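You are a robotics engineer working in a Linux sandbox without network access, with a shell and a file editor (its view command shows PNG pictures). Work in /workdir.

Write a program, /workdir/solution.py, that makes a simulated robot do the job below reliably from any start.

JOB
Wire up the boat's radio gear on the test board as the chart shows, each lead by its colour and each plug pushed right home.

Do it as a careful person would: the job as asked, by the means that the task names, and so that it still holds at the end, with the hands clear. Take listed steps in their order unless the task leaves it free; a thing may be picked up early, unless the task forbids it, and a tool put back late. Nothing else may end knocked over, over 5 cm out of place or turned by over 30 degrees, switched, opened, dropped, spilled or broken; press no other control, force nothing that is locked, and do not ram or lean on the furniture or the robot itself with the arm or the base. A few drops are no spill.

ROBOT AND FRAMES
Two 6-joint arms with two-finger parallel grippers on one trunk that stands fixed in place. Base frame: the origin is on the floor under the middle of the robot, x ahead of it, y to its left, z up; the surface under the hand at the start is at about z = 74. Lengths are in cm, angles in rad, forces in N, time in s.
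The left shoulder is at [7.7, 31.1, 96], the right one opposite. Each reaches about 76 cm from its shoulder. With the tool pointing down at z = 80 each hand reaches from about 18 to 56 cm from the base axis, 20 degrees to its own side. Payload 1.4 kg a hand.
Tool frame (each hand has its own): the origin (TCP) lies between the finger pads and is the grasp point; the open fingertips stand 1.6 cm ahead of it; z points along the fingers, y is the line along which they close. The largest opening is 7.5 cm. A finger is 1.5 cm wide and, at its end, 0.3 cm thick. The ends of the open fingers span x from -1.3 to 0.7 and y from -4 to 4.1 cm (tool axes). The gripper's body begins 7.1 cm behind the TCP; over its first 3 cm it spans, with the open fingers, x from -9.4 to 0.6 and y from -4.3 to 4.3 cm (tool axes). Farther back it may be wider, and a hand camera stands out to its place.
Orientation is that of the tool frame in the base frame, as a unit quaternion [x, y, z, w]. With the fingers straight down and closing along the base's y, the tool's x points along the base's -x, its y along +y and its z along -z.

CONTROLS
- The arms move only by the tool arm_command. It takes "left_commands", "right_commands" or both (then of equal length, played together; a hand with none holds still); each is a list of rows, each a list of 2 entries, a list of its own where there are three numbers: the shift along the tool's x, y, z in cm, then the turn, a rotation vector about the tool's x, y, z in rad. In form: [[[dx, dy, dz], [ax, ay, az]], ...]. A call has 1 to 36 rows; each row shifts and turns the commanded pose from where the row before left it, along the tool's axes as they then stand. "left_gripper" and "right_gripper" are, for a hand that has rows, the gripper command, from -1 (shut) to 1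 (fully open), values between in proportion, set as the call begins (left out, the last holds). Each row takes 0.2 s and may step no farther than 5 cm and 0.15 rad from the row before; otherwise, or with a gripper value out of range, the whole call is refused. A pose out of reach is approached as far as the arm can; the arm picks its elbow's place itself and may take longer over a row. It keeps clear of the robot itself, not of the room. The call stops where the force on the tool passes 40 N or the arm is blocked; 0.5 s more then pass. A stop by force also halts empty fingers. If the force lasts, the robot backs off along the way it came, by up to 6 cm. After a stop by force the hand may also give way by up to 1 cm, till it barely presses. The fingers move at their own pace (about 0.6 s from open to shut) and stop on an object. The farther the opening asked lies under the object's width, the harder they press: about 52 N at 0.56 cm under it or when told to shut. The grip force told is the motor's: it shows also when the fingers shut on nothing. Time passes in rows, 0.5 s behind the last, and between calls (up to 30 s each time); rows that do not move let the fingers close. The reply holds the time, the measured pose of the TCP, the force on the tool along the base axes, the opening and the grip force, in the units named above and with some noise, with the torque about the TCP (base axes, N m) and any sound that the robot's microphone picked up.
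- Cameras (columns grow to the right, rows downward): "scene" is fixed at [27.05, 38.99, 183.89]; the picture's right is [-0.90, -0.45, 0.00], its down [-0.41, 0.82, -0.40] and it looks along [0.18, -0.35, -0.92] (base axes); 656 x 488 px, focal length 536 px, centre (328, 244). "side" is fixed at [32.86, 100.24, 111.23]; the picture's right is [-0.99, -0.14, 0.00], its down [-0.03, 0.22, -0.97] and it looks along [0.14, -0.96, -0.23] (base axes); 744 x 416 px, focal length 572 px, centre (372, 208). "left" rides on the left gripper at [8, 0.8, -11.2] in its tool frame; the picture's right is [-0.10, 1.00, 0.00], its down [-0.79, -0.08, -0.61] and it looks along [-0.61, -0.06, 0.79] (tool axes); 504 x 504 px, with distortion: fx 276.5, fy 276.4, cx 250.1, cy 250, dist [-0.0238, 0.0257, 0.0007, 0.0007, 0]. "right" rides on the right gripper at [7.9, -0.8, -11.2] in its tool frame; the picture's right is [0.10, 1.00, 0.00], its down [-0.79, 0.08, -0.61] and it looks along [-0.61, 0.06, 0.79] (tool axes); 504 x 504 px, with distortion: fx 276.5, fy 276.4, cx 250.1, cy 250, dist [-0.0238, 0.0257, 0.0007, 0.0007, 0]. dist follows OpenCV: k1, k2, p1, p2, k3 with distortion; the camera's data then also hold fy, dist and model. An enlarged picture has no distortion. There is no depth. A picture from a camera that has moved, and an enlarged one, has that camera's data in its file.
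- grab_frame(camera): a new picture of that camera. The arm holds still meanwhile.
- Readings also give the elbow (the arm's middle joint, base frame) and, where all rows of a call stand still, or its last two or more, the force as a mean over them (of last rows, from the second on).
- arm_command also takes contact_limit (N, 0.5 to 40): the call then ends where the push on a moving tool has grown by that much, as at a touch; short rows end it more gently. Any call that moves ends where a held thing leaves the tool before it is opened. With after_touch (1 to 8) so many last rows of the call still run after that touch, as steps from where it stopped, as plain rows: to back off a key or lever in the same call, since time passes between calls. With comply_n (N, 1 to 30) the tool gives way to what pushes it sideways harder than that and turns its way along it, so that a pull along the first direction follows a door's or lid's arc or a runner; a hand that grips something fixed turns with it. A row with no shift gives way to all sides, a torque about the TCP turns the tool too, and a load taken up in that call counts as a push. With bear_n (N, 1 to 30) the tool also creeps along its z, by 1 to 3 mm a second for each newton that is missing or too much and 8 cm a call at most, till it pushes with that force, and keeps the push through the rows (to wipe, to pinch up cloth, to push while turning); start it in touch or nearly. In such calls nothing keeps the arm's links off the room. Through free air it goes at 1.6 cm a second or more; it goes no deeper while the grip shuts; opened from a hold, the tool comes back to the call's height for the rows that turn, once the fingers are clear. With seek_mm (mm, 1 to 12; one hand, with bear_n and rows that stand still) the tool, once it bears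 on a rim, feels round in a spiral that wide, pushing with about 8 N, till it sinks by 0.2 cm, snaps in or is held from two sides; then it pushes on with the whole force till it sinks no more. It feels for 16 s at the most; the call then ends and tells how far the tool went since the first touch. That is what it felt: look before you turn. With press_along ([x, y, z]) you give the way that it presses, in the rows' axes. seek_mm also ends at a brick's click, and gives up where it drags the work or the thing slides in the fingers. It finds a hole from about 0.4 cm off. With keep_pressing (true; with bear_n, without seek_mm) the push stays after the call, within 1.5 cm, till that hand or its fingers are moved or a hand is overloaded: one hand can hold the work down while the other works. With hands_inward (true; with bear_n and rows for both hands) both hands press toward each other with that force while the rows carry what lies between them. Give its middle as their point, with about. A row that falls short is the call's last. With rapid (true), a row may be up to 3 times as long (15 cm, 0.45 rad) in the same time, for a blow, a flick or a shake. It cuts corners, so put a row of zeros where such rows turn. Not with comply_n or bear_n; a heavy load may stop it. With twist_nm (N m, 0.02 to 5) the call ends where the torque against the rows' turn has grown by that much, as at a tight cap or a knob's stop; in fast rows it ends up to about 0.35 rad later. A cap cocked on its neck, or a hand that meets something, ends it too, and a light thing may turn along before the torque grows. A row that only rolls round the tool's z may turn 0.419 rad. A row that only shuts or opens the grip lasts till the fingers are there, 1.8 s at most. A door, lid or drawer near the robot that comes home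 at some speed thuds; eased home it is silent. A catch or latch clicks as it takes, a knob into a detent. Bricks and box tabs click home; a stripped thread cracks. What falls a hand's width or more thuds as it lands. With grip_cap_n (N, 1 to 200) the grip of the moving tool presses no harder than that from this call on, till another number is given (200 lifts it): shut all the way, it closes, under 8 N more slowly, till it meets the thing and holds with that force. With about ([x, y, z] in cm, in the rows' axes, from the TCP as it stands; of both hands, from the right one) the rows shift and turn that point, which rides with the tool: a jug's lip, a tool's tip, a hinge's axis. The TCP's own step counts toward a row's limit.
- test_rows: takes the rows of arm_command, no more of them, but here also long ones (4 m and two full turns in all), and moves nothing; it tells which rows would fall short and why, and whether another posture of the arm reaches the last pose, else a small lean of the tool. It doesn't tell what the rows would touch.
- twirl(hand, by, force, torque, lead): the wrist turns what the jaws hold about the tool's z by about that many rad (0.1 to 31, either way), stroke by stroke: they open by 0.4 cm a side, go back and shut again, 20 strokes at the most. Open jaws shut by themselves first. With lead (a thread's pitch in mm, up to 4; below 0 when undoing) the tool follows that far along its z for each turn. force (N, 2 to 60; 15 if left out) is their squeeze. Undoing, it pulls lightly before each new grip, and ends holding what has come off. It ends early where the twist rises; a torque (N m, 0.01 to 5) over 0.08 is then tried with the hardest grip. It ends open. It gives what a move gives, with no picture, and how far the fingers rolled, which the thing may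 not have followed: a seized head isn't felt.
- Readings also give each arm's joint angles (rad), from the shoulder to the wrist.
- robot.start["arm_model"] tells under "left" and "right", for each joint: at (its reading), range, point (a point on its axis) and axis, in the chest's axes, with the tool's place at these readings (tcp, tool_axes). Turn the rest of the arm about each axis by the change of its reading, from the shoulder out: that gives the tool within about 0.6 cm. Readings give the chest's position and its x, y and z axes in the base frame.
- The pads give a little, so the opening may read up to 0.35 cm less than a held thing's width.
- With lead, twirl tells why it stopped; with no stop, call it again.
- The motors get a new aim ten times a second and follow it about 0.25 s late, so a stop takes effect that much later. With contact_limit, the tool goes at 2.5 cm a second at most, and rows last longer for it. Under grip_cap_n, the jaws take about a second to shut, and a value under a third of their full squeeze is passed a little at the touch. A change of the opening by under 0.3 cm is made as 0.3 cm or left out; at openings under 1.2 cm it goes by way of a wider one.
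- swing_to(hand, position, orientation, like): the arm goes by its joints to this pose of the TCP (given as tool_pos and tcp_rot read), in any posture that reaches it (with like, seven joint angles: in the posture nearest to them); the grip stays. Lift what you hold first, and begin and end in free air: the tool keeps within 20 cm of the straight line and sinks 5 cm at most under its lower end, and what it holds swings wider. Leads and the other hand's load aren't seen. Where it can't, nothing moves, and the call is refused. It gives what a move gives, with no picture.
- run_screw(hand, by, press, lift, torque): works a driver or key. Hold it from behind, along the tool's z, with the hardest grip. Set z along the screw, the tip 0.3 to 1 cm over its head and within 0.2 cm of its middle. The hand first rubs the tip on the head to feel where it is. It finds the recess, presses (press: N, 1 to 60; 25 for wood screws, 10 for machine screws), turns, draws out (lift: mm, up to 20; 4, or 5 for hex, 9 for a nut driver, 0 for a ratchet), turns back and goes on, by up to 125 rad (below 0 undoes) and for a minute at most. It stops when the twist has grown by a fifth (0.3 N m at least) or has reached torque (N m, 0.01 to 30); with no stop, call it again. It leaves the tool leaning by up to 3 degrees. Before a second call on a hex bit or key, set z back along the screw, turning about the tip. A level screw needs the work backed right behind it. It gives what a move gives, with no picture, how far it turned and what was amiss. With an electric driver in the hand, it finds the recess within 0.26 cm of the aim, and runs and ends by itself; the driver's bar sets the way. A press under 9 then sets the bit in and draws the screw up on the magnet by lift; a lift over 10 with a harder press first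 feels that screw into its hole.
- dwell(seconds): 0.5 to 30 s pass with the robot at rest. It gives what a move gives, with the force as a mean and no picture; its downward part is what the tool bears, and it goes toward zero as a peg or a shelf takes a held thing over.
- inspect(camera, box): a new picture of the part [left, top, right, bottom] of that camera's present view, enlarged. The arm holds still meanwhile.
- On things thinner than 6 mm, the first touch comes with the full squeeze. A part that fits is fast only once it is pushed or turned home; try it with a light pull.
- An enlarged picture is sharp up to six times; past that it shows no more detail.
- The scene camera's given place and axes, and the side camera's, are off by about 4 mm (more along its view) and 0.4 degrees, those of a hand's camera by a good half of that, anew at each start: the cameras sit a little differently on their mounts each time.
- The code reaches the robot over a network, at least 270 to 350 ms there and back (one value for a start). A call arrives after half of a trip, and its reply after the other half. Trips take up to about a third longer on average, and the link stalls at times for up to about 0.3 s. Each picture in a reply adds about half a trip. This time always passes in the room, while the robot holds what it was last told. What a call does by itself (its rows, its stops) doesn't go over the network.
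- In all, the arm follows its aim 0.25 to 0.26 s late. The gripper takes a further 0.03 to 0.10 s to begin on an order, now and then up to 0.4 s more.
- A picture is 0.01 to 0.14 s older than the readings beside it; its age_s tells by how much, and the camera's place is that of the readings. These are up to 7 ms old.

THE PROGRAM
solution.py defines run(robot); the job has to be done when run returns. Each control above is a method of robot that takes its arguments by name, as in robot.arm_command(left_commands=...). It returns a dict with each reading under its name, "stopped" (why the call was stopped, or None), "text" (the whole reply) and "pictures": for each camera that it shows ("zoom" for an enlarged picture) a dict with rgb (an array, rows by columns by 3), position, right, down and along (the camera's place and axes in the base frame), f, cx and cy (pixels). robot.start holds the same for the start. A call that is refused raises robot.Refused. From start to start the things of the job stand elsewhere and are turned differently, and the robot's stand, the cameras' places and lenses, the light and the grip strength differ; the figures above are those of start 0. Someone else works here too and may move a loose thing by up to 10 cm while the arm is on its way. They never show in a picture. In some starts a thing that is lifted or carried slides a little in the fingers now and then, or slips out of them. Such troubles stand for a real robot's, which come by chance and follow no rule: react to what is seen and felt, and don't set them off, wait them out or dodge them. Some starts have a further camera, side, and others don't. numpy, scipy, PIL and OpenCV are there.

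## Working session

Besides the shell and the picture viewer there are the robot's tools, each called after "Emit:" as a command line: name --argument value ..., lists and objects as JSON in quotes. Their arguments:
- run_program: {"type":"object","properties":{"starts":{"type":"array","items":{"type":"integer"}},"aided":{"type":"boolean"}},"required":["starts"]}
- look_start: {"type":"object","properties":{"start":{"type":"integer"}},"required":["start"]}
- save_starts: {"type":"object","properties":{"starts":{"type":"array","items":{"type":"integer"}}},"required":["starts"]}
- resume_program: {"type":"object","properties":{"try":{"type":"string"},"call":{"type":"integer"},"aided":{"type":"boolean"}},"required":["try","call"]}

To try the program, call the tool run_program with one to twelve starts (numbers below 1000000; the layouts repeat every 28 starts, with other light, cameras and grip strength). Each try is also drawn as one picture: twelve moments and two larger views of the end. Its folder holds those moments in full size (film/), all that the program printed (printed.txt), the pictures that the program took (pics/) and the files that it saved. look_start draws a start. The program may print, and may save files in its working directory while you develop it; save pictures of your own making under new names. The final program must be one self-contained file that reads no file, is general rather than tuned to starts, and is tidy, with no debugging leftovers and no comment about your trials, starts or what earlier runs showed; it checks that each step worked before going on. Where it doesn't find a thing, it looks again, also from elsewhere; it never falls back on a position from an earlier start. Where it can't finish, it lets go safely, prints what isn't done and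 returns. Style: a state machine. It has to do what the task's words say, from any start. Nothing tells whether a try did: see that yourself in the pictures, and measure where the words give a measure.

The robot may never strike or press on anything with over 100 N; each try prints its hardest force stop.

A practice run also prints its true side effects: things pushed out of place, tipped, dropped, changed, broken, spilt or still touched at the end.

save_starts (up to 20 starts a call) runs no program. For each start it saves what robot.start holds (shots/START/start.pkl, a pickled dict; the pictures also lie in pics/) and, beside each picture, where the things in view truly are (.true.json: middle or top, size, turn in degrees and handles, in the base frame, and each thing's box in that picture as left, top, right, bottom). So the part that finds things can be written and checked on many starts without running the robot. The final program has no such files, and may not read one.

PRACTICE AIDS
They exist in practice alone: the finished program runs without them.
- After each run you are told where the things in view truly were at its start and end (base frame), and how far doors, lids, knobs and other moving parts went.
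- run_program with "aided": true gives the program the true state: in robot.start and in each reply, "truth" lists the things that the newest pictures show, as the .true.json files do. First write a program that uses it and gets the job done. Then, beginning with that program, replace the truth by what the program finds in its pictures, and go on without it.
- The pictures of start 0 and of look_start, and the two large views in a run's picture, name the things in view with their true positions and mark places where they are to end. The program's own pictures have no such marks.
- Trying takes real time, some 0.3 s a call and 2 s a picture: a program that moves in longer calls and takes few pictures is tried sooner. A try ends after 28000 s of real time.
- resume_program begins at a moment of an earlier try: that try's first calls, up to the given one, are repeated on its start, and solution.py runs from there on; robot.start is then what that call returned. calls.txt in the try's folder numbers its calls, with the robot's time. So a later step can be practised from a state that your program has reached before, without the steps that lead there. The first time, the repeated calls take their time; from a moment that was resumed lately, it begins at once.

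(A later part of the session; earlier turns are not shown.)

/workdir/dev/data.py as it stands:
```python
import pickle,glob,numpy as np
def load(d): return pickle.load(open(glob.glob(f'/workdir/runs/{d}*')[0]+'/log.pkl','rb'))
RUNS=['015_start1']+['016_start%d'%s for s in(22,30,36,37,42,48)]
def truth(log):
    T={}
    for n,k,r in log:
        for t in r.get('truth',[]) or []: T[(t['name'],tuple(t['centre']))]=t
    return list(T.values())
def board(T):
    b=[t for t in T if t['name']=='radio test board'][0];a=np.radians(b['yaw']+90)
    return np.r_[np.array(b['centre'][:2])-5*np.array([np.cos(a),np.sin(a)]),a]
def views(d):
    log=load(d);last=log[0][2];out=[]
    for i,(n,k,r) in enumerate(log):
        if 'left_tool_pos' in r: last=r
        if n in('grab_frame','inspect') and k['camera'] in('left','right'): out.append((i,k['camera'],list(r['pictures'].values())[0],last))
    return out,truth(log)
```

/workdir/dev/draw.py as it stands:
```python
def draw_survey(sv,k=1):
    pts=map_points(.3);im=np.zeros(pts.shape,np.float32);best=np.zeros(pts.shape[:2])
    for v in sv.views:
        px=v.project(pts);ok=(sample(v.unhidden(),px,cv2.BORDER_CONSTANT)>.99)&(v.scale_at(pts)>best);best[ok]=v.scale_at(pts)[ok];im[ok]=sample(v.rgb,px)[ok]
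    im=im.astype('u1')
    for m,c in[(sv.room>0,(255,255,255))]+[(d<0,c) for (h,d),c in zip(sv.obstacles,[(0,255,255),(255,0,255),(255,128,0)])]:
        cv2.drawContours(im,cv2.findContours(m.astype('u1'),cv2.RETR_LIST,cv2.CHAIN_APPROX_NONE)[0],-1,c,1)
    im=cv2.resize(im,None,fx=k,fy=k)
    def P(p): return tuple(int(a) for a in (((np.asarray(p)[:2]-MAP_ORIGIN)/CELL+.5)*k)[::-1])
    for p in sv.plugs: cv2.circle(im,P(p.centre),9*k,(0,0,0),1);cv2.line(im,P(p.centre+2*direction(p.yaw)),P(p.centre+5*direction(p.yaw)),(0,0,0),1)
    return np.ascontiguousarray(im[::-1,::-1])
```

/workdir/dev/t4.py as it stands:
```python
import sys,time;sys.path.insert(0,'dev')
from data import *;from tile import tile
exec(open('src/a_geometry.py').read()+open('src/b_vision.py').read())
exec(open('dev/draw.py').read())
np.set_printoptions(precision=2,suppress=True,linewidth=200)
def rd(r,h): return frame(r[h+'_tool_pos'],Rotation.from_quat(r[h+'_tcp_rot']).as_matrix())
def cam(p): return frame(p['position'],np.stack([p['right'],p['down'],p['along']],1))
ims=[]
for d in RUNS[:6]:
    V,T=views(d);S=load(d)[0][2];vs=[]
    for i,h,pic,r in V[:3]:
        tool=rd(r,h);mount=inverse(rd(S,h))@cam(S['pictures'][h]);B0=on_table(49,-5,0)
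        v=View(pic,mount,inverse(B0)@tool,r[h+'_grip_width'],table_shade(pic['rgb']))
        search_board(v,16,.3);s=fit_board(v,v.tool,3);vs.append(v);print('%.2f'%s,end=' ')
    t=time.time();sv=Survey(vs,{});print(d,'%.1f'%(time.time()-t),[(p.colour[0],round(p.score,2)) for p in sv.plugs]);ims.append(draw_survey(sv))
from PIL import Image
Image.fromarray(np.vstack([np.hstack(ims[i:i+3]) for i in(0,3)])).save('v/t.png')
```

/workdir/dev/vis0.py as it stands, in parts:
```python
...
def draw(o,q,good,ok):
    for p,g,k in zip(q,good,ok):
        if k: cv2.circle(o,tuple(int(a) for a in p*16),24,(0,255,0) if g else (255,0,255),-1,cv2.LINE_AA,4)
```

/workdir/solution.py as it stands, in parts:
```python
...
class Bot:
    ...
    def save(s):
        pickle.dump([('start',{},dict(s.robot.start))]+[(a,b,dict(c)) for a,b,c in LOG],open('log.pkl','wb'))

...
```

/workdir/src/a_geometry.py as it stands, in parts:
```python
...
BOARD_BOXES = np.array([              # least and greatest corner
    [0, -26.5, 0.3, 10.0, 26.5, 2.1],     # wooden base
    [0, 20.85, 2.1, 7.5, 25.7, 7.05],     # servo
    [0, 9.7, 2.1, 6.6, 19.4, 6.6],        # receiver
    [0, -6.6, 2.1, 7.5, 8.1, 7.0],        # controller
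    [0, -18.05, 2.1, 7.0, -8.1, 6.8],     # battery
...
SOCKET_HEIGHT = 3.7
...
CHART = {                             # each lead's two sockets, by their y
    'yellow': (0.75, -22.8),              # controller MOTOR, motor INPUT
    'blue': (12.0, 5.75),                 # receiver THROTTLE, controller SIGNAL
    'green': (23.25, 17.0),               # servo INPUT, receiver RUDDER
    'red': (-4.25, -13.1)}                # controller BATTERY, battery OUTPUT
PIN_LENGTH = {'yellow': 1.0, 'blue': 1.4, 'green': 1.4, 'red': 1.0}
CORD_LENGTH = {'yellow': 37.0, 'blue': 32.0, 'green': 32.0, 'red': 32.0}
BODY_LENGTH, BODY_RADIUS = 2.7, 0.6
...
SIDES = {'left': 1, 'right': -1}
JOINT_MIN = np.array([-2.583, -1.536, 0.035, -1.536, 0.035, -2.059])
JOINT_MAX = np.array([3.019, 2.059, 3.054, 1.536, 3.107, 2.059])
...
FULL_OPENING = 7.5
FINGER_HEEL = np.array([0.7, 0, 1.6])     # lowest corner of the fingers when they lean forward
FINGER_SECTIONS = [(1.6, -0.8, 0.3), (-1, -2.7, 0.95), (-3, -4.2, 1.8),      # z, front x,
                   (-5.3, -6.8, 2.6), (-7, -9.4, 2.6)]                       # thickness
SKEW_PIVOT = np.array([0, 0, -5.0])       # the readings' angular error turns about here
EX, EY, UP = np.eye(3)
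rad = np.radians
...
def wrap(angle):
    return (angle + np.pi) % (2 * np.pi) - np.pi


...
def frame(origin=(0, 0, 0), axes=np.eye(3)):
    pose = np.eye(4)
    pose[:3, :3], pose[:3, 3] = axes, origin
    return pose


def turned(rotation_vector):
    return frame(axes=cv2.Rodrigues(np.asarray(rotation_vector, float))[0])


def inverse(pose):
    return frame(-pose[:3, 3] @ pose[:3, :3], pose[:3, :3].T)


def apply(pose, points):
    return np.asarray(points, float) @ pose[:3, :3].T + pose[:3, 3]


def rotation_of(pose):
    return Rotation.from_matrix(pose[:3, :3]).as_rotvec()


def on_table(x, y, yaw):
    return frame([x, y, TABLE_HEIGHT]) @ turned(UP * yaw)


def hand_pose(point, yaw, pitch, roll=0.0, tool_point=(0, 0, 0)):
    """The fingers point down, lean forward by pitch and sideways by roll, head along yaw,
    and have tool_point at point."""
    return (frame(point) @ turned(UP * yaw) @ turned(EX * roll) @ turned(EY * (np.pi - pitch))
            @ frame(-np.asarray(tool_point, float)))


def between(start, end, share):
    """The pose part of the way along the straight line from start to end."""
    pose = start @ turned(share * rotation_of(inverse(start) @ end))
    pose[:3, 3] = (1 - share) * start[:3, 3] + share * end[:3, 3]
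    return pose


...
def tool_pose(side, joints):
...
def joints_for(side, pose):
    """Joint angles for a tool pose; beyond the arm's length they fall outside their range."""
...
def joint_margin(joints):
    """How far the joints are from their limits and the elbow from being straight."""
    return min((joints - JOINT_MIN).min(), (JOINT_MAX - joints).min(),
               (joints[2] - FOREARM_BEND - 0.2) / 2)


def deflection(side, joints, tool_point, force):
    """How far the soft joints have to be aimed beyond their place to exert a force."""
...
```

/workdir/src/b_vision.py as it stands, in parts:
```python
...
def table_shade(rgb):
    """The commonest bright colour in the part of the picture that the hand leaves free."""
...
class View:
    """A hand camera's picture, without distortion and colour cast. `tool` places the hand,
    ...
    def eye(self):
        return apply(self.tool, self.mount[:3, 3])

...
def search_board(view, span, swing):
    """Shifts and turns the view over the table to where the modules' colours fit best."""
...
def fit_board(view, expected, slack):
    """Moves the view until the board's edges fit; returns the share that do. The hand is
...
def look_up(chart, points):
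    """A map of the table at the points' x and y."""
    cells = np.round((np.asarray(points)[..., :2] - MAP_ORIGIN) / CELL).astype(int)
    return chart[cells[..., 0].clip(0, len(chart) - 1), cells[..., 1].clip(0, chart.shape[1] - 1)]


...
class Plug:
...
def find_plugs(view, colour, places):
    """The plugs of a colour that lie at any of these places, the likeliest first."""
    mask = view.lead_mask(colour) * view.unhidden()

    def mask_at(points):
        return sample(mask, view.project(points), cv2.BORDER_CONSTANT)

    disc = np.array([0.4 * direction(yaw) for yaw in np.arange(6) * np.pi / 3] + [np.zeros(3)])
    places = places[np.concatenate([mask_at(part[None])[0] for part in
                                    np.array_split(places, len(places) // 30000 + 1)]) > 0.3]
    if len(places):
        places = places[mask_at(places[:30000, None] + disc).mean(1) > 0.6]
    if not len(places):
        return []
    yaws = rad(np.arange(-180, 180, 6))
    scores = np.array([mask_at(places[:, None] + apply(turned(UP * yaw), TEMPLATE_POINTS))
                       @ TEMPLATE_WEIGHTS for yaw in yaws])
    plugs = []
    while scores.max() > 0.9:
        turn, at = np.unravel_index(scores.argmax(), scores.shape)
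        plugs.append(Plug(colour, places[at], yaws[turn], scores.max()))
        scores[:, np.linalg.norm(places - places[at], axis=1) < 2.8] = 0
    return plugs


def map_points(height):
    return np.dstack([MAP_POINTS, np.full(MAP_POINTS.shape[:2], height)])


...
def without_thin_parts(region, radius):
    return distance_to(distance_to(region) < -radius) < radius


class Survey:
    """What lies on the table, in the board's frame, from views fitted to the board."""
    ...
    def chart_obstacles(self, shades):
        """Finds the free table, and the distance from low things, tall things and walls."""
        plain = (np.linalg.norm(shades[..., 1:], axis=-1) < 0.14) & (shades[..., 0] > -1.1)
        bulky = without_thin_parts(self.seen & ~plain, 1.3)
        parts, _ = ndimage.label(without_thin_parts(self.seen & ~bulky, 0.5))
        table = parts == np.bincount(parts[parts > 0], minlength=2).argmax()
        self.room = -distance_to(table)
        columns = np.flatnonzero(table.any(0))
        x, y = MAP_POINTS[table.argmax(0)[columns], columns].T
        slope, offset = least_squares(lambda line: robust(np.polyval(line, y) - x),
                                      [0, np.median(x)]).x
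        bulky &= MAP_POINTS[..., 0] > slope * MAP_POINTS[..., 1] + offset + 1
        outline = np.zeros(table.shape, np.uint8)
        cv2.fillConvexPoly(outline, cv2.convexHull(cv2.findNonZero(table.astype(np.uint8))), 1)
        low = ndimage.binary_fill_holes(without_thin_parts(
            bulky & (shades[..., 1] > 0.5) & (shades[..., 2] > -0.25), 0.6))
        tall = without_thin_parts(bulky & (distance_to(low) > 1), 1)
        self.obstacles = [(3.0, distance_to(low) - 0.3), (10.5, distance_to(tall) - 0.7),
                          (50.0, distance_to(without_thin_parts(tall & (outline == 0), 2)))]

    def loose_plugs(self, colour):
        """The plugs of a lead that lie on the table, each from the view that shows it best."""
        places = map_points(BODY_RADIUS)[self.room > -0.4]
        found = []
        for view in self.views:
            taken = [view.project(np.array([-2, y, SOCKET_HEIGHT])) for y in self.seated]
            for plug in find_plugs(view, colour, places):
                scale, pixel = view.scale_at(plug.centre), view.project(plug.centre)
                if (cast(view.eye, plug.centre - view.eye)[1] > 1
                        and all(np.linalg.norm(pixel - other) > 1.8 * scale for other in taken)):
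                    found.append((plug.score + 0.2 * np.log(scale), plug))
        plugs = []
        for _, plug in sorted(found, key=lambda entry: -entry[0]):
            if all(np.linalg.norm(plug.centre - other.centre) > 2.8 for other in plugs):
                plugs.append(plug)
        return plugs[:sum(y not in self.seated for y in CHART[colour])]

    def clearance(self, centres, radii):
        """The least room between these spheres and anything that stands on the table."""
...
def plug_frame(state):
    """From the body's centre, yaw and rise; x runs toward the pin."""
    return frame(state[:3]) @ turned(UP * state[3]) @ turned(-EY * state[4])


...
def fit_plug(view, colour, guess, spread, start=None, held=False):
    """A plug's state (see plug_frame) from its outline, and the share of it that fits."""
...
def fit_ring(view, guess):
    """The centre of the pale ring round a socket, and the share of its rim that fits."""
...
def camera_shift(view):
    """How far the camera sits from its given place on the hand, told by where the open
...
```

View /workdir/v/t.png

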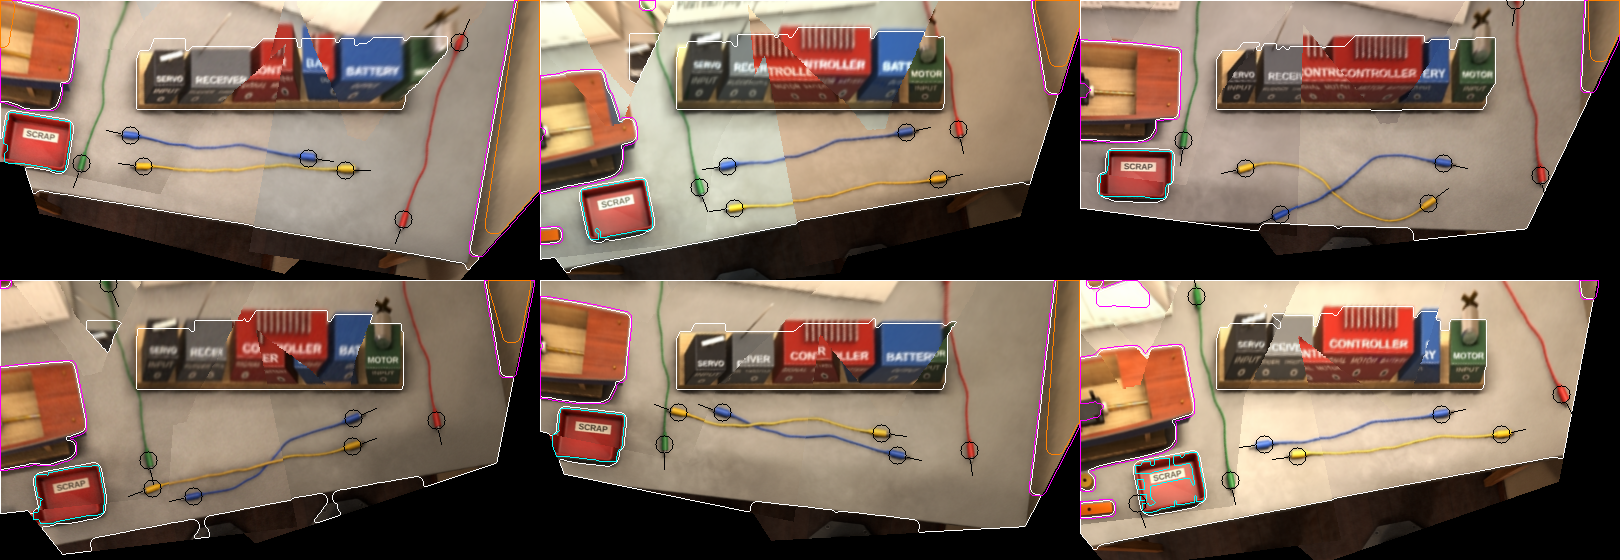

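```bash
cd /workdir; python - <<'E'
s=open('src/b_vision.py').read()
s=s.replace("(shades[..., 0] > -1.1)","(shades[..., 0] > -0.7)").replace("without_thin_parts(self.seen & ~bulky, 0.5))","without_thin_parts(self.seen & ~bulky, 1.2))")
s=s.replace("(shades[..., 1] > 0.5) & (shades[..., 2] > -0.25), 0.6))","(shades[..., 1] > 0.3) & (shades[..., 2] > -0.3 * shades[..., 1]), 0.6))")
s=s.replace("places = map_points(BODY_RADIUS)[self.room > -0.4]","places = map_points(BODY_RADIUS)[(self.room > -0.8) & (self.obstacles[0][1] > 0)]").replace("while scores.max() > 0.9:","while scores.max() > 0.95:")
open('src/b_vision.py','w').write(s)
E
cat > src/c_arms.py <<'E'
# ---------------------------------------------------------------------------- the arms
class Setback(Exception):
    """A step did not work; the job lets go, looks again and goes on."""


class Arm:
    """One arm. Poses are in the board's frame and corrected for the error of the readings."""

    def __init__(self, rig, side):
        self.rig, self.side = rig, side
        self.skew = np.eye(4)                 # from the hand as read to the hand as it is
        self.aim = self.joints
        self.opening = FULL_OPENING
        self.white = None
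        self.camera_shifts = []
        self.camera_mount = inverse(self.reading) @ self.camera_of(rig.reply['pictures'][side])
        self.lens = rig.reply['pictures'][side]

    @staticmethod
    def camera_of(picture):
        return frame(picture['position'],
                     np.stack([picture['right'], picture['down'], picture['along']], 1))

    @property
    def joints(self):
        return np.delete(np.array(self.rig.reply[self.side + '_joint angles'], float), 2)

    @property
    def reading(self):
        return frame(self.rig.reply[self.side + '_tool_pos'],
                     Rotation.from_quat(self.rig.reply[self.side + '_tcp_rot']).as_matrix())

    @property
    def pose(self):
        return inverse(self.rig.board) @ self.reading @ self.skew

    @property
    def width(self):
        return self.rig.reply[self.side + '_grip_width']

    def solve(self, pose):
        return joints_for(self.side, self.rig.board @ pose @ inverse(self.skew))

    def margin(self, *poses):
        return min(joint_margin(self.solve(pose)) for pose in poses)

    def lag_at(self, pose):
        """What to add to the aim to make up for falling short of this pose."""
        return np.clip(self.solve(pose) - joints_for(self.side, self.reading), -0.1, 0.1)

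    def push(self, pose, tool_point, force):
        return deflection(self.side, self.solve(pose), tool_point, self.rig.board[:3, :3] @ force)

    def swing(self, pose):
        """Goes by the joints through free air."""
        joints = np.clip(self.solve(pose), JOINT_MIN + 0.03, JOINT_MAX - 0.03)
        goal = tool_pose(self.side, joints)
        self.aim = self.rig.call(
            'swing_to', hand=self.side, position=goal[:3, 3].tolist(),
            orientation=Rotation.from_matrix(goal[:3, :3]).as_quat().tolist(),
            like=np.insert(joints, 2, 0).tolist()) and joints

    def track(self, poses, step=3.0, lag=0.0):
        """Aims, row by row, along straight lines from the present aim through the poses."""
        last = inverse(self.rig.board) @ tool_pose(self.side, self.aim - lag) @ self.skew
        aims = []
        for pose in poses:
            move = inverse(last) @ pose
            count = int(max(np.linalg.norm(move[:3, 3]), np.linalg.norm(rotation_of(move)) * 25)
                        / step) + 1
            aims += [np.clip(self.solve(between(last, pose, (row + 1) / count)) + lag,
                             JOINT_MIN + 0.01, JOINT_MAX - 0.01) for row in range(count)]
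            last = pose
        return aims

    def move(self, *poses, step=3.0, lag=0.0, rest=2):
        aims = self.track(poses, step, lag)
        self.rig.play({self: aims + aims[-1:] * rest})

    def set_opening(self, opening):
        self.opening = opening
        self.rig.play({self: [self.aim] * 4})

    def look(self, point=None, radius=None):
        """A picture from the hand's camera: all of it, or what lies round a point."""
        if point is None:
            picture = self.rig.call('grab_frame', camera=self.side)['pictures'][self.side]
        else:
            local = apply(inverse(self.pose @ self.camera_mount), point)
            half = min(self.lens['f'] * radius / np.linalg.norm(local), 240)
            size = np.array(self.lens['rgb'].shape[1::-1])
            middle = np.clip([self.lens['cx'], self.lens['cy']]
                             + self.lens['f'] * local[:2] / max(local[2], 1), half, size - half)
            box = np.r_[middle - half, middle + half].round().astype(int).tolist()
            picture = self.rig.call('inspect', camera=self.side, box=box)['pictures']['zoom']
        if self.white is None:
            self.white = table_shade(picture['rgb'])
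        shift = np.median(self.camera_shifts, 0) if self.camera_shifts else np.zeros(3)
        mount = frame(shift) @ inverse(self.reading) @ self.camera_of(picture)
        return View(picture, mount, self.pose, self.width, self.white)

    def believe(self, pose):
        """Takes the hand to be at this pose."""
        self.skew = inverse(self.reading) @ self.rig.board @ pose


class Rig:
    """The robot: its newest readings, both arms, and where the board stands before it."""

    def __init__(self, robot):
        self.robot, self.reply = robot, robot.start
        self.heard = ''
        self.board = None
        self.arms = [Arm(self, side) for side in SIDES]

    def other(self, arm):
        return self.arms[arm is self.arms[0]]

    def call(self, control, **arguments):
        try:
            reply = getattr(self.robot, control)(**arguments)
        except self.robot.Refused as refusal:
            raise Setback(f'{control} was refused: {refusal}') from refusal
        self.heard += str(reply.get('heard') or '')
        if 'left_tool_pos' in reply:
            self.reply = reply
        if reply.get('stopped'):
            for arm in self.arms:
                arm.aim = arm.joints
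            raise Setback(f'{control} stopped: {reply["stopped"]}')
        return reply

    def play(self, tracks):
        """Plays equally long lists of joint aims, one for each moving arm."""
        rows = {arm: [] for arm in tracks}
        poses = {arm: [tool_pose(arm.side, aim) for aim in [arm.aim] + aims]
                 for arm, aims in tracks.items()}
        for index in range(len(next(iter(tracks.values())))):
            pairs = {arm: path[index:index + 2] for arm, path in poses.items()}
            moves = [inverse(start) @ end for start, end in pairs.values()]
            count = int(max(max(np.linalg.norm(move[:3, 3]) / 4.8,
                                np.linalg.norm(rotation_of(move)) / 0.145) for move in moves)) + 1
            for (arm, pair), part in product(pairs.items(), range(count)):
                move = inverse(between(*pair, part / count)) @ between(*pair, (part + 1) / count)
                rows[arm].append([move[:3, 3].tolist(), rotation_of(move).tolist()])
        for arm, aims in tracks.items():
            arm.aim = aims[-1]
        for first in range(0, len(next(iter(rows.values()))), 36):
            arguments = {}
            for arm in tracks:
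                arguments[arm.side + '_commands'] = rows[arm][first:first + 36]
                arguments[arm.side + '_gripper'] = 2 * arm.opening / FULL_OPENING - 1
            self.call('arm_command', **arguments)


E
cat > src/d_plan.py <<'E'
# ---------------------------------------------------------------------------- planning
HOVER = 4.5           # the hand looks at a plug from this far above its grip
CARRY_HEIGHT = 9.5
GATE_GAP = 4.5        # the hand looks at the board with the pin this far from it
LOOK_GAP = 1.7        # and at the socket with the pin this far


def lifted(pose, height):
    return frame(UP * height) @ pose


def hand_spheres(opening):
    """Centres and radii that cover the fingers, the gripper, its camera and the wrist."""
    spheres = [[x, sign * (opening / 2 + thick), z, 0] for z, front, thick in FINGER_SECTIONS
               for x in (front, (front + 0.7) / 2, 0.7) for sign in (1, -1)]
    spheres += [[x, y, -8.2, 1.1] for x in (-8.4, -4.4, -0.4) for y in (-3.4, 0, 3.4)]
    spheres += [[8, y, -11.2, 1.8] for y in (-0.8, 0.8)]
    spheres += [[-4.4, 0, z, 4.5] for z in (-13, -18, -23)]
    return np.array(spheres)


def room_for_hand(survey, pose, opening):
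    spheres = hand_spheres(opening)
    return survey.clearance(apply(pose, spheres[:, :3]), spheres[:, 3])


@dataclass
class Grip:
    """A way to take something that lies on the table, the fingers' heels beside it."""
    arm: Arm
    pitch: float
    roll: float
    twist: float          # of the hand against the plug; the shutting fingers take it out
    backward: bool        # the hand heads toward the cord, not toward the pin
    opening: float
    cost: float = 0.0

    def pose(self, centre, yaw):
        """The hand's pose for a plug with this centre and yaw."""
        depth = (BODY_RADIUS - 0.8 * abs(np.sin(self.roll))) / np.cos(self.roll)
        return (frame(centre) @ turned(UP * (yaw + np.pi * self.backward)) @ turned(EX * self.roll)
                @ hand_pose([-0.3 if self.backward else -0.7, 0, -depth], 0, self.pitch,
                            tool_point=FINGER_HEEL))

    def onto(self, plug):
        return self.pose(plug.centre, plug.yaw + self.twist)


def shortfall(value, wanted):
    return max(0.0, 1 - value / wanted) ** 2


def in_the_way(survey, plug, opening):
    """How much other cords and plugs lie where the fingers come down on a plug."""
    spots = apply(frame(plug.centre) @ turned(UP * plug.yaw),
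                  [[x, y, 0] for x in (-1.2, -0.6, 0, 0.6) for y in (-1, 1)]
                  * np.array([1, opening / 2 + 0.15, 0]))
    others = [cord for colour, cord in survey.cords.items() if colour != plug.colour]
    across = apply(frame(plug.centre) @ turned(UP * plug.yaw),
                   [[x, y, 0] for x in np.arange(-1.2, 0.7, 0.2)
                    for y in np.arange(-opening / 2 - 0.4, opening / 2 + 0.5, 0.2)])
    return (sum(look_up(cord, across).mean() for cord in others) * 12
            + np.mean(look_up(survey.room, spots) < 0) * 2)


def grips_for(survey, plug, arm, backward):
    """The ways in which this arm can take this plug, the best first."""
    grips = []
    for pitch, roll, twist in product((35, 42), (0, 7, -7, 14, -14), (0, 12, -12, 24, -24)):
        for opening in (3.2, 2.4)[:1 + (abs(twist) < 20)]:
            grip = Grip(arm, rad(pitch), rad(roll), rad(twist), backward, opening)
            pose = grip.onto(plug)
            margin = arm.margin(pose, lifted(pose, CARRY_HEIGHT))
            if margin < 0.07:
                break
            room = room_for_hand(survey, pose, opening)
            if room > 0:
                grip.cost = ((pitch - 35) / 25 + (roll / 12) ** 2 + (twist / 20) ** 2
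                             + (3.2 - opening) + 3 * shortfall(margin, 0.3)
                             + 4 * shortfall(room, 1.5) + in_the_way(survey, plug, opening))
                grips.append(grip)
    return sorted(grips, key=lambda grip: grip.cost)


def socket_point(socket):
    return np.array([0, socket, SOCKET_HEIGHT])


def plugging_cost(arm, pitch, socket):
    """How awkward it is for this arm to push a plug into this socket; None if it cannot."""
    grip = Grip(arm, pitch, 0, 0, False, 0)
    seat = grip.pose(socket_point(socket) - EX * BODY_LENGTH / 2, 0)
    pushing = arm.solve(seat) + arm.push(seat, FINGER_HEEL, 24 * EX)
    margin = min(arm.margin(seat, frame([-GATE_GAP - 2, 0, 6]) @ seat), joint_margin(pushing) + 0.1)
    bearing = abs(arm.solve(seat)[4] - np.pi / 2)
    return None if margin < 0.1 else 3 * shortfall(margin, 0.3) + 2 * bearing ** 2


def holding_pose(survey, arm, socket):
    """Where the shut fingers of this arm best press the board down while the other hand
    pushes at this socket: on a module's flat top, as upright as the arm's length allows."""
    shoulder = apply(inverse(arm.rig.board), [6, 30 * SIDES[arm.side], 96])
    options = []
    for box in BOARD_BOXES[1:]:
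        for y, pitch in product(np.linspace(box[1] + 2.2, box[4] - 2.2, 4), range(20, 66, 5)):
            apart = (y - socket) * SIDES[arm.side]
            spot = np.array([2, y, box[5]])
            pose = hand_pose(spot, np.arctan2(*(spot - shoulder)[1::-1]), rad(pitch),
                             tool_point=FINGER_HEEL)
            if apart > 16 and arm.margin(pose, lifted(pose, 9)) > 0.12:
                room = room_for_hand(survey, lifted(pose, 1.5), 0)
                options.append((abs(apart - 22) / 6 + pitch / 20 + 5 * shortfall(room, 1.2), pose))
    return min(options, key=lambda option: option[0])[1] if options else None


@dataclass
class Task:
    plug: Plug
    grip: Grip
    cost: float
    socket: float = None


def plugging_tasks(survey, rig, plug):
    """The ways to take this plug as it lies and put it into a free socket of its lead."""
    mates = [other for other in survey.plugs if other.colour == plug.colour and other is not plug]
    free = [socket for socket in CHART[plug.colour] if socket not in survey.seated]
    if len(free) == 2 and plug.centre[0] > 0:
        return
    for arm in rig.arms:
        grips = grips_for(survey, plug, arm, False)
        for pitch, socket in product({grip.pitch for grip in grips}, free):
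            cost = plugging_cost(arm, pitch, socket)
            if cost is None or holding_pose(survey, rig.other(arm), socket) is None:
                continue
            grip = next(grip for grip in grips if grip.pitch == pitch)
            for mate in mates:
                slack = CORD_LENGTH[plug.colour] - np.linalg.norm(mate.centre - socket_point(socket))
                cost += max(0, slack) / 8
            yield Task(plug, grip, cost + grip.cost, socket)


E
cat > src/e_job.py <<'E'
# ---------------------------------------------------------------------------- the job
PUSH_FORCES = (13, 17, 21, 26)
HOLD_FORCE = 20
AIM_OFFSETS = [(0, 0), (0, 0.15), (0, -0.15), (0.15, 0), (-0.15, 0), (0, 0.3), (0, -0.3)]


class Job:
    """The state machine. Each state is a method that returns the next state."""

    def __init__(self, robot):
        self.rig = Rig(robot)
        self.seated = {}          # socket: colour of the plug that is home in it
        self.survey = None
        self.task = None
        self.hold = None          # the held plug's frame in the hand's
        self.rounds = 0

    def run(self, state=None):
        state = state or self.look_over
        while state:
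            dev_state(self, state)  # dev
            try:
                state = state()
            except Setback as setback:
                print(f'{state.__name__}: {setback}')
                state = None if state == self.recover else self.recover

    # ------------------------------------------------------------------------ looking
    def lookout(self, arm, back=0.0, inward=0.0):
        return hand_pose([-21 - back, SIDES[arm.side] * (24 - inward), 27], 0, rad(15))

    def park(self, arm):
        pose = hand_pose([27, SIDES[arm.side] * 36, 101], 0, rad(15))
        arm.swing(inverse(self.rig.board) @ pose)

    def view_of_board(self, arm, first):
        for back, inward in ((0, 0), (0, 8), (3, 14)):
            arm.swing(self.lookout(arm, back, inward))
            arm.move(self.lookout(arm, back, inward), rest=1)
            view = arm.look()
            expected = view.tool
            share = 0 if first else fit_board(view, expected, 1)
            if share < 0.65:
                view.tool = expected
                search_board(view, 16, 0.35)
                share = fit_board(view, view.tool, 3)
            dev('view', arm.side, share)  # dev
            if share > 0.6:
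                return view
        raise Setback('the board is not to be seen')

    def look_over(self):
        """Looks at the board and the table with both hands."""
        rig, first = self.rig, self.rig.board is None
        if first:
            rig.board = on_table(50, -5, 0)
        for arm in rig.arms:
            if arm.opening:
                arm.set_opening(0)
        views = [self.view_of_board(arm, first) for arm in rig.arms]
        hands = [arm.reading for arm in rig.arms]

        def misfit(place):
            skews = [inverse(hand) @ on_table(*place) @ view.tool for hand, view in zip(hands, views)]
            return np.concatenate([np.r_[(apply(skew, SKEW_PIVOT) - SKEW_PIVOT) / 0.5,
                                         rotation_of(skew) / 0.05] for skew in skews])

        rig.board = on_table(*least_squares(misfit, [*rig.board[:2, 3], 0]).x)
        for arm, view in zip(rig.arms, views):
            arm.believe(view.tool)
        self.survey = Survey(views, self.seated)
        dev_survey(self)  # dev
        return self.choose

    def choose(self):
        self.rounds += 1
        tasks = [task for plug in self.survey.plugs
                 for task in plugging_tasks(self.survey, self.rig, plug)]
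        if not tasks or self.rounds > 12:
            return None
        self.task = min(tasks, key=lambda task: task.cost)
        dev_task(self.task)  # dev
        return self.take

    # ------------------------------------------------------------------------ taking
    def find_below(self, arm, plug, radius):
        """Where the plug lies that the hand hovers over."""
        view = arm.look(plug.centre + UP * 0.8, radius + 2.5)
        if len(arm.camera_shifts) < 5:
            shift = camera_shift(view)
            dev('camera shift', shift)  # dev
            if shift is not None:
                before = np.median(arm.camera_shifts, 0) if arm.camera_shifts else 0
                arm.camera_shifts.append(before + shift)
                view.mount = frame(np.median(arm.camera_shifts, 0) - before) @ view.mount
        offsets = np.arange(-radius, radius + 0.1, 0.2)
        places = plug.centre + np.array([[x, y, 0] for x in offsets for y in offsets])
        for found in find_plugs(view, plug.colour, places):
            if abs(wrap(found.yaw - plug.yaw)) < 0.6:
                state, share = fit_plug(view, plug.colour, np.r_[found.centre, found.yaw, 0],
                                        np.array([1, 1, 0.3, 0.3, 0.05]))
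                dev('hover', found.score, state[:3] - plug.centre, np.degrees([state[3] - plug.yaw, state[4]]), share)  # dev
                if share > 0.35:
                    return Plug(plug.colour, state[:3], state[3])
        raise Setback(f'the {plug.colour} plug is not where it was')

    def take(self):
        plug, grip = self.task.plug, self.task.grip
        arm = grip.arm
        self.park(self.rig.other(arm))
        arm.set_opening(grip.opening)
        arm.swing(lifted(grip.onto(plug), 14))
        arm.move(lifted(grip.onto(plug), HOVER + 2))
        lag = arm.lag_at(lifted(grip.onto(plug), HOVER + 2))
        arm.move(lifted(grip.onto(plug), HOVER), step=1, lag=lag)
        plug = self.find_below(arm, plug, 3.5)
        goal = grip.onto(plug)
        for _ in range(4):
            arm.move(lifted(goal, HOVER), lifted(goal, 1.8), step=1, lag=lag)
            lag = lag + arm.lag_at(lifted(goal, 1.8))
            error = (inverse(frame(plug.centre) @ turned(UP * plug.yaw))
                     @ frame(arm.pose[:3, 3] - goal[:3, 3] - UP * 1.8 + plug.centre))[:3, 3]
            dev('above', error)  # dev
            if np.linalg.norm(error) < 0.3:
                break
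        arm.move(lifted(goal, -0.6), step=0.5, lag=lag)
        dev('down', arm.pose[:3, 3] - goal[:3, 3], self.rig.reply[arm.side + '_contact_force'])  # dev
        arm.set_opening(0)
        dev('shut', arm.pose[:3, 3] - goal[:3, 3], arm.width)  # dev
        arm.move(lifted(goal, 4), step=1.5, lag=lag)
        self.hold = inverse(grip.pose(np.zeros(3), 0))
        self.check_hold()
        return self.carry

    def check_hold(self, view=None):
        """Measures how the plug sits in the fingers."""
        arm, grip = self.task.grip.arm, self.task.grip
        if not 0.85 < arm.width < 1.3:
            raise Setback(f'the fingers hold no plug (opening {arm.width} cm)')
        view = view or arm.look(apply(arm.pose @ self.hold, EX * 0.3), 2.1)
        pose, view.tool = view.tool, grip.pose(np.zeros(3), 0)
        last = view.tool @ self.hold
        start = np.r_[last[:3, 3], np.arctan2(last[1, 0], last[0, 0]), np.arcsin(last[2, 0])]
        state, share = fit_plug(view, self.task.plug.colour, np.zeros(5),
                                np.array([0.5, 0.15, 0.08, 0.08, 0.15]), start, held=True)
        dev('hold', state[:3], np.degrees(state[3:]), share, arm.width)  # dev
        self.hold, view.tool = inverse(view.tool) @ plug_frame(state), pose
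        if share < 0.35:
            raise Setback('the plug does not show in the fingers')

    # ------------------------------------------------------------------------ plugging
    @property
    def pin(self):
        """The tip of the held plug's pin, in the hand's frame."""
        return apply(self.hold, EX * (BODY_LENGTH / 2 + PIN_LENGTH[self.task.plug.colour]))

    def facing(self, point):
        """The hand's pose that has the pin's tip at a point and square to the board."""
        upright = hand_pose(np.zeros(3), 0, self.task.grip.pitch)
        axis = upright[:3, :3] @ self.hold[:3, 0]
        return frame(point) @ turned(np.cross(axis, EX)) @ upright @ frame(-self.pin)

    def carry(self):
        arm, socket = self.task.grip.arm, socket_point(self.task.socket)
        gate = self.facing(socket - EX * GATE_GAP)
        high = lifted(arm.pose, CARRY_HEIGHT - apply(arm.pose, self.pin)[2])
        front = frame(EX * min(0, -8 - high[0, 3])) @ high
        arm.move(high, front, frame([-2, 0, CARRY_HEIGHT - SOCKET_HEIGHT]) @ gate, gate)
        return self.sight_socket

    def sight_socket(self):
        arm = self.task.grip.arm
        view = arm.look()
        share = fit_board(view, view.tool, 0.5)
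        dev('gate', share, view.tool[:3, 3] - arm.pose[:3, 3], np.degrees(rotation_of(view.tool @ inverse(arm.pose))))  # dev
        if share < 0.5:
            raise Setback('the board is not where it was')
        arm.believe(view.tool)
        self.check_hold()
        return self.steady_board

    def steady_board(self):
        """Sets the other hand's shut fingers on the board."""
        holder = self.rig.other(self.task.grip.arm)
        self.holding = holding_pose(self.survey, holder, self.task.socket)
        holder.swing(lifted(self.holding, 9))
        holder.move(lifted(self.holding, 4), step=2)
        lag = holder.lag_at(lifted(self.holding, 4))
        holder.move(lifted(self.holding, -0.7), step=1, lag=lag)
        dev('holder', apply(holder.pose, FINGER_HEEL) - apply(self.holding, FINGER_HEEL), apply(self.holding, FINGER_HEEL))  # dev
        self.socket, self.lag, self.misses = socket_point(self.task.socket), 0.0, 0
        return self.line_up

    def pin_offset(self):
        return apply(self.task.grip.arm.pose, self.pin) - self.socket

    def line_up(self):
        """Runs the pin up to the socket, again and again, until it comes to rest before it."""
        arm = self.task.grip.arm
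        aside = np.r_[0, AIM_OFFSETS[self.misses]]
        sighted = False
        for run in range(9):
            goal = self.facing(self.socket + aside - EX * LOOK_GAP)
            arm.move(frame(-EX * 1.8) @ goal, step=1.2, lag=self.lag, rest=0)
            arm.move(goal, step=0.4, lag=self.lag)
            self.lag = self.lag + arm.lag_at(goal) * (1 if run < 2 else 0.7)
            error = np.linalg.norm((self.pin_offset() - aside)[1:])
            if error < (0.1 if sighted else 0.35):
                view = arm.look(self.socket - EX * 2.4, 2.6)
                self.check_hold(view)
                centre, share = fit_ring(view, self.socket)
                dev('ring', centre - socket_point(self.task.socket), share)  # dev
                if share > 0.4:
                    self.socket, sighted = centre, True
                error = np.linalg.norm((self.pin_offset() - aside)[1:])
            dev('run', self.pin_offset())  # dev
            if sighted and error < 0.08 + 0.01 * run:
                return self.enter
        raise Setback('the pin does not come to rest before its socket')

    def enter(self):
        arm, pin = self.task.grip.arm, PIN_LENGTH[self.task.plug.colour]
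        aside = np.r_[0, AIM_OFFSETS[self.misses]]
        for depth in (-0.9, -0.4, 0.1, 0.6):
            arm.move(self.facing(self.socket + aside + EX * depth), step=0.2, lag=self.lag)
            dev('enter', depth, self.pin_offset(), self.rig.reply[arm.side + '_contact_force'])  # dev
        goal = self.facing(self.socket + EX * pin * 0.8)
        self.rig.play({arm: [arm.solve(goal) + self.lag + arm.push(goal, self.pin, EX * force)
                             for force in (0, 1.5, 3, 4, 4, 4)]})
        dev('feel', self.pin_offset(), self.rig.reply[arm.side + '_contact_force'])  # dev
        if self.pin_offset()[0] > 0.35:
            return self.push_home
        self.misses += 1
        if self.misses == len(AIM_OFFSETS):
            raise Setback('the pin does not find its socket')
        return self.line_up

    def push_home(self):
        arm, colour = self.task.grip.arm, self.task.plug.colour
        holder = self.rig.other(arm)
        goal = self.facing(self.socket + EX * PIN_LENGTH[colour] * 0.8)
        rest, holder_rest = arm.solve(goal) + self.lag, holder.aim
        press = holder.push(self.holding, FINGER_HEEL, -UP * HOLD_FORCE)
        for force in PUSH_FORCES:
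            self.rig.heard = ''
            push = arm.push(goal, self.pin, (EX - 0.12 * UP) * force)
            rows = np.arange(22)
            self.rig.play({
                holder: [holder_rest + press * share
                         for share in np.interp(rows, (-1, 4, 16, 20), (0, 1, 1, 0))],
                arm: [rest + push * share
                      for share in np.interp(rows, (0, 3, 10, 14, 18), (4 / force, 4 / force, 1, 1, 0))]})
            dev('push', force, self.pin_offset(), self.rig.heard, apply(holder.pose, FINGER_HEEL) - apply(self.holding, FINGER_HEEL))  # dev
            if 'snap' in self.rig.heard or 'click' in self.rig.heard:
                self.seated[self.task.socket] = colour
                return self.let_go
        raise Setback(f'the {colour} plug does not go home')

    def let_go(self):
        arm = self.task.grip.arm
        holder = self.rig.other(arm)
        pose = arm.pose
        arm.move(pose, lag=self.lag, rest=0)
        arm.set_opening(2.6)
        arm.move(frame([-0.6, 0, 3]) @ pose, frame([-4, 0, 12]) @ pose, step=1.5, lag=self.lag, rest=0)
        holder.move(lifted(self.holding, 10), rest=0)
        return self.look_over

    def recover(self):
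        for arm in self.rig.arms:
            arm.set_opening(3)
            arm.move(frame([-3, 0, 12]) @ arm.pose)
        self.rounds += 3
        return self.look_over


def run(robot):
    Job(robot).run()
E
cat > dev/wrap.py <<'E'


# ======================= dev only =======================
import pickle as _pk, time as _tm, traceback as _tb
np.set_printoptions(precision=2, suppress=True, linewidth=220)
_LOG = []; _OUT = open('dev.txt', 'w'); _T0 = _tm.time(); _NS = [0]
def dev(*a):
    print(len(_LOG), *[('%.2f' % x if isinstance(x, (float, np.floating)) else x) for x in a], file=_OUT, flush=True)
def dev_state(job, state):
    dev('==', state.__name__, 'real %.0f' % (_tm.time() - _T0), 't', job.rig.reply.get('time_s'))
    if state.__name__ in ('look_over', 'choose', 'line_up'):
        r = job.rig.robot; job.rig.robot = None; sv = job.survey
        if state.__name__ == 'look_over': job.survey = None
        if state.__name__ == 'look_over' or DEV_FULL: _pk.dump((job, state.__name__), open('state%d.pkl' % len(_LOG), 'wb'))
        job.rig.robot = r; job.survey = sv
def dev_survey(job):
    from PIL import Image
    Image.fromarray(draw_survey(job.survey)).save('map%02d.png' % _NS[0]); _NS[0] += 1
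    b = job.rig.board
    dev('board', b[:2, 3], np.degrees(rotation_of(b)[2]), 'skews', *[np.r_[a.skew[:3, 3], np.degrees(rotation_of(a.skew))] for a in job.rig.arms])
    dev('plugs', *['%s(%.1f,%.1f,%.0f|%.2f)' % (p.colour[0], *p.centre[:2], np.degrees(p.yaw), p.score) for p in job.survey.plugs], 'seated', list(job.seated))
def dev_task(t):
    g = t.grip
    dev('TASK', t.plug.colour, t.plug.centre[:2], np.degrees(t.plug.yaw).round(), g.arm.side, np.degrees([g.pitch, g.roll, g.twist]), g.backward, g.opening, 'cost', t.cost, 'socket', t.socket, getattr(t, 'spot', None))
class _Robot:
    def __init__(s, r): s.r = r; s.start = r.start; s.Refused = r.Refused
    def __getattr__(s, n):
        def f(**k):
            try: r = getattr(s.r, n)(**k)
            except s.Refused as e: dev('REFUSED', n, e); raise
            _LOG.append((n, k, dict(r)))
            if r.get('stopped'): dev('STOPPED', n, r['stopped'])
            if r.get('heard'): dev('heard', r['heard'])
            return r
        return f
_print = print
def print(*a, **k):
    _print(*a, **k)
    if 'file' not in k: _print(len(_LOG), '!!', *a, file=_OUT, flush=True)
def run(robot):
    r = _Robot(robot)
    try:
        if DEV_RESUME:
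            import sys
            class U(_pk.Unpickler):
                def find_class(s, m, n): return globals()[n] if n in ('Job', 'Rig', 'Arm', 'Task', 'Grip', 'Plug', 'Survey', 'View') else super().find_class(m, n)
            job, st = U(open(DEV_RESUME, 'rb')).load(); job.rig.robot = r
            for k, v in vars(Job.__new__(Job)).items(): job.__dict__.setdefault(k, v)
            job.run(getattr(job, st))
        else: Job(r).run()
    except Exception: dev(_tb.format_exc()); _print(_tb.format_exc()[-600:])
    dev('END real %.0f' % (_tm.time() - _T0))
    _pk.dump([('start', {}, dict(robot.start))] + _LOG, open('log.pkl', 'wb'))
E
cat > build.sh <<'E'
#!/bin/bash
# build.sh [final] | [RESUME_PKL]
cd /workdir
if [ "$1" = final ]; then cat src/*.py | grep -v '# dev$' > solution.py
else (cat src/*.py; echo "DEV_RESUME='$1'; DEV_FULL=${FULL:-False}"; cat dev/draw.py dev/wrap.py $EXTRA) > solution.py; fi
python -m py_compile solution.py
E
chmod +x build.sh; ./build.sh; python dev/t4.py | cut -c1-60
```

```text
0.87 0.84 0.73 015_start1 0.7 [('y', np.float64(1.3)), ('y',
0.84 0.85 0.74 016_start22 0.5 [('y', np.float64(1.3)), ('y'
0.90 0.87 0.75 016_start30 0.5 [('y', np.float64(1.3)), ('y'
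0.83 0.84 0.68 016_start36 0.5 [('y', np.float64(1.3)), ('y'
0.90 0.88 0.74 016_start37 0.6 [('y', np.float64(1.3)), ('y'
0.92 0.88 0.82 016_start42 0.7 [('y', np.float64(1.28)), ('y
```

Emit:
run_program --starts '[23]' --aided true

```text
start 23: the program ran to its end; ended at 0 s after 0 calls; force stops 0; side effects: none; picture: runs/017_start23/film.png
truly, at the start (base frame, cm): green lead middle [54.6, 15.6, 74.2]; green plug middle [36.3, 16.3, 74.6], turned 88.0 degrees; green plug middle [72.9, 14.9, 74.6], turned -92.0 degrees; blue lead middle [42.2, -17.3, 74.2]; blue plug middle [43.0, 1.0, 74.6], turned -2.0 degrees; blue plug middle [41.4, -35.6, 74.6], turned 178.0 degrees; yellow lead middle [36.4, -20.2, 74.2]; yellow plug middle [38.0, 0.4, 74.6], turned -4.0 degrees; yellow plug middle [34.9, -40.7, 74.6], turned 176.0 degrees; red lead middle [52.9, -44.6, 74.2]; red plug middle [34.9, -46.5, 74.6], turned 96.0 degrees; red plug middle [70.9, -42.9, 74.6], turned -84.0 degrees; radio test board middle [52.9, -14.7, 80.2], turned -86.0 degrees; scrap tray middle [38.5, 26.0, 75.4], turned -90.0 degrees
truly, at the end (base frame, cm): green lead middle [54.6, 15.6, 74.2]; green plug middle [36.3, 16.3, 74.6], turned 88.0 degrees; green plug middle [72.9, 14.9, 74.6], turned -92.0 degrees; blue lead middle [42.2, -17.3, 74.2]; blue plug middle [43.0, 1.0, 74.6], turned -2.0 degrees; blue plug middle [41.4, -35.6, 74.6], turned 178.0 degrees; yellow lead middle [36.4, -20.2, 74.2]; yellow plug middle [38.0, 0.4, 74.6], turned -4.0 degrees; yellow plug middle [34.9, -40.7, 74.6], turned 176.0 degrees; red lead middle [52.9, -44.6, 74.2]; red plug middle [34.9, -46.5, 74.6], turned 96.0 degrees; red plug middle [70.9, -42.9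, 74.6], turned -84.0 degrees; radio test board middle [52.9, -14.7, 80.2], turned -86.0 degrees; scrap tray middle [38.5, 26.0, 75.4], turned -90.0 degrees
k (most recent call last):
  File "solution.py", line 1285, in run
    else: Job(r).run()
          ~~~~~~~~~~^^
  File "solution.py", line 966, in run
    dev_state(self, state)  # dev
    ~~~~~~~~~^^^^^^^^^^^^^
  File "solution.py", line 1249, in dev_state
    if state.__name__ == 'look_over' or DEV_FULL: _pk.dump((job, state.__name__), open('state%d.pkl' % len(_LOG), 'wb'))
                                                  ~~~~~~~~^^^^^^^^^^^^^^^^^^^^^^^^^^^^^^^^^^^^^^^^^^^^^^^^^^^^^^^^^^^^^^
_pickle.PicklingError: Can't pickle <class '<run_path>.Job'>: import of module '<run_path>' failed
```

```bash
cd /workdir; python - <<'E'
s=open('dev/wrap.py').read()
s=s.replace("_pk.dump((job, state.__name__), open('state%d.pkl' % len(_LOG), 'wb'))","_P(open('state%d.pkl' % len(_LOG), 'wb')).dump((job, state.__name__))")
s=s.replace("def dev(*a):","""class _P(_pk.Pickler):
    def persistent_id(s, o): return o.__name__ if isinstance(o, type) and globals().get(o.__name__) is o and o.__module__ == __name__ else None
    def reducer_override(s, o):
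        if type(o).__module__ == __name__ and not isinstance(o, type): return object.__new__, (type(o),), o.__dict__
        return NotImplemented
class U(_pk.Unpickler):
    def persistent_load(s, n): return globals()[n]
def dev(*a):""")
a=s.index("            import sys");b=s.index("            job, st = U(")
s=s[:a]+s[b:]
open('dev/wrap.py','w').write(s)
E
./build.sh; cat > dev/t5.py <<'E'
import sys,os;sys.path.insert(0,'dev')
from data import *
import runpy
os.chdir('/tmp');G=runpy.run_path('/workdir/solution.py')
class R: start=load('015')[0][2];Refused=KeyError
j=G['Job'](R);G['dev_state'](j,j.look_over);print(G['U'](open('state0.pkl','rb')).load()[0].rig.arms[0].aim)
E
python dev/t5.py
```

```text
[-0.56  0.1   1.73  1.33  1.58 -0.55]
```

Emit:
run_program --starts '[23]' --aided true

```text
start 23: the program ran to its end; ended at 212 s after 124 calls; force stops 0; side effects: none; picture: runs/018_start23/film.png
truly, at the start (base frame, cm): green lead middle [54.6, 15.6, 74.2]; green plug middle [36.3, 16.3, 74.6], turned 88.0 degrees; green plug middle [72.9, 14.9, 74.6], turned -92.0 degrees; blue lead middle [42.2, -17.3, 74.2]; blue plug middle [43.0, 1.0, 74.6], turned -2.0 degrees; blue plug middle [41.4, -35.6, 74.6], turned 178.0 degrees; yellow lead middle [36.4, -20.2, 74.2]; yellow plug middle [38.0, 0.4, 74.6], turned -4.0 degrees; yellow plug middle [34.9, -40.7, 74.6], turned 176.0 degrees; red lead middle [52.9, -44.6, 74.2]; red plug middle [34.9, -46.5, 74.6], turned 96.0 degrees; red plug middle [70.9, -42.9, 74.6], turned -84.0 degrees; radio test board middle [52.9, -14.7, 80.2], turned -86.0 degrees; scrap tray middle [38.5, 26.0, 75.4], turned -90.0 degrees
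truly, at the end (base frame, cm): green lead middle [54.6, 15.6, 74.2]; green plug middle [36.3, 16.3, 74.6], turned 88.0 degrees; green plug middle [72.9, 14.9, 74.6], turned -92.0 degrees; blue lead middle [42.2, -17.3, 74.2]; blue plug middle [43.0, 1.0, 74.6], turned -2.0 degrees; blue plug middle [41.4, -35.6, 74.6], turned 178.0 degrees; yellow lead middle [35.0, -24.2, 74.2]; yellow plug middle [36.9, -4.8, 74.6], turned -13.0 degrees; yellow plug middle [43.7, -41.1, 74.6], turned -123.0 degrees; red lead middle [52.9, -44.6, 74.2]; red plug middle [34.9, -46.5, 74.6], turned 96.0 degrees; red plug middle [70.9, -42.9, 74.6], turned -84.0 degrees; scrap tray middle [38.5, 26.0, 75.4], turned -90.0 degrees; radio test board middle [52.9, -14.7, 80.2], turned -86.0 degrees
take: the plug does not show in the fingers
line_up: the plug does not show in the fingers
line_up: the plug does not show in the fingers
```

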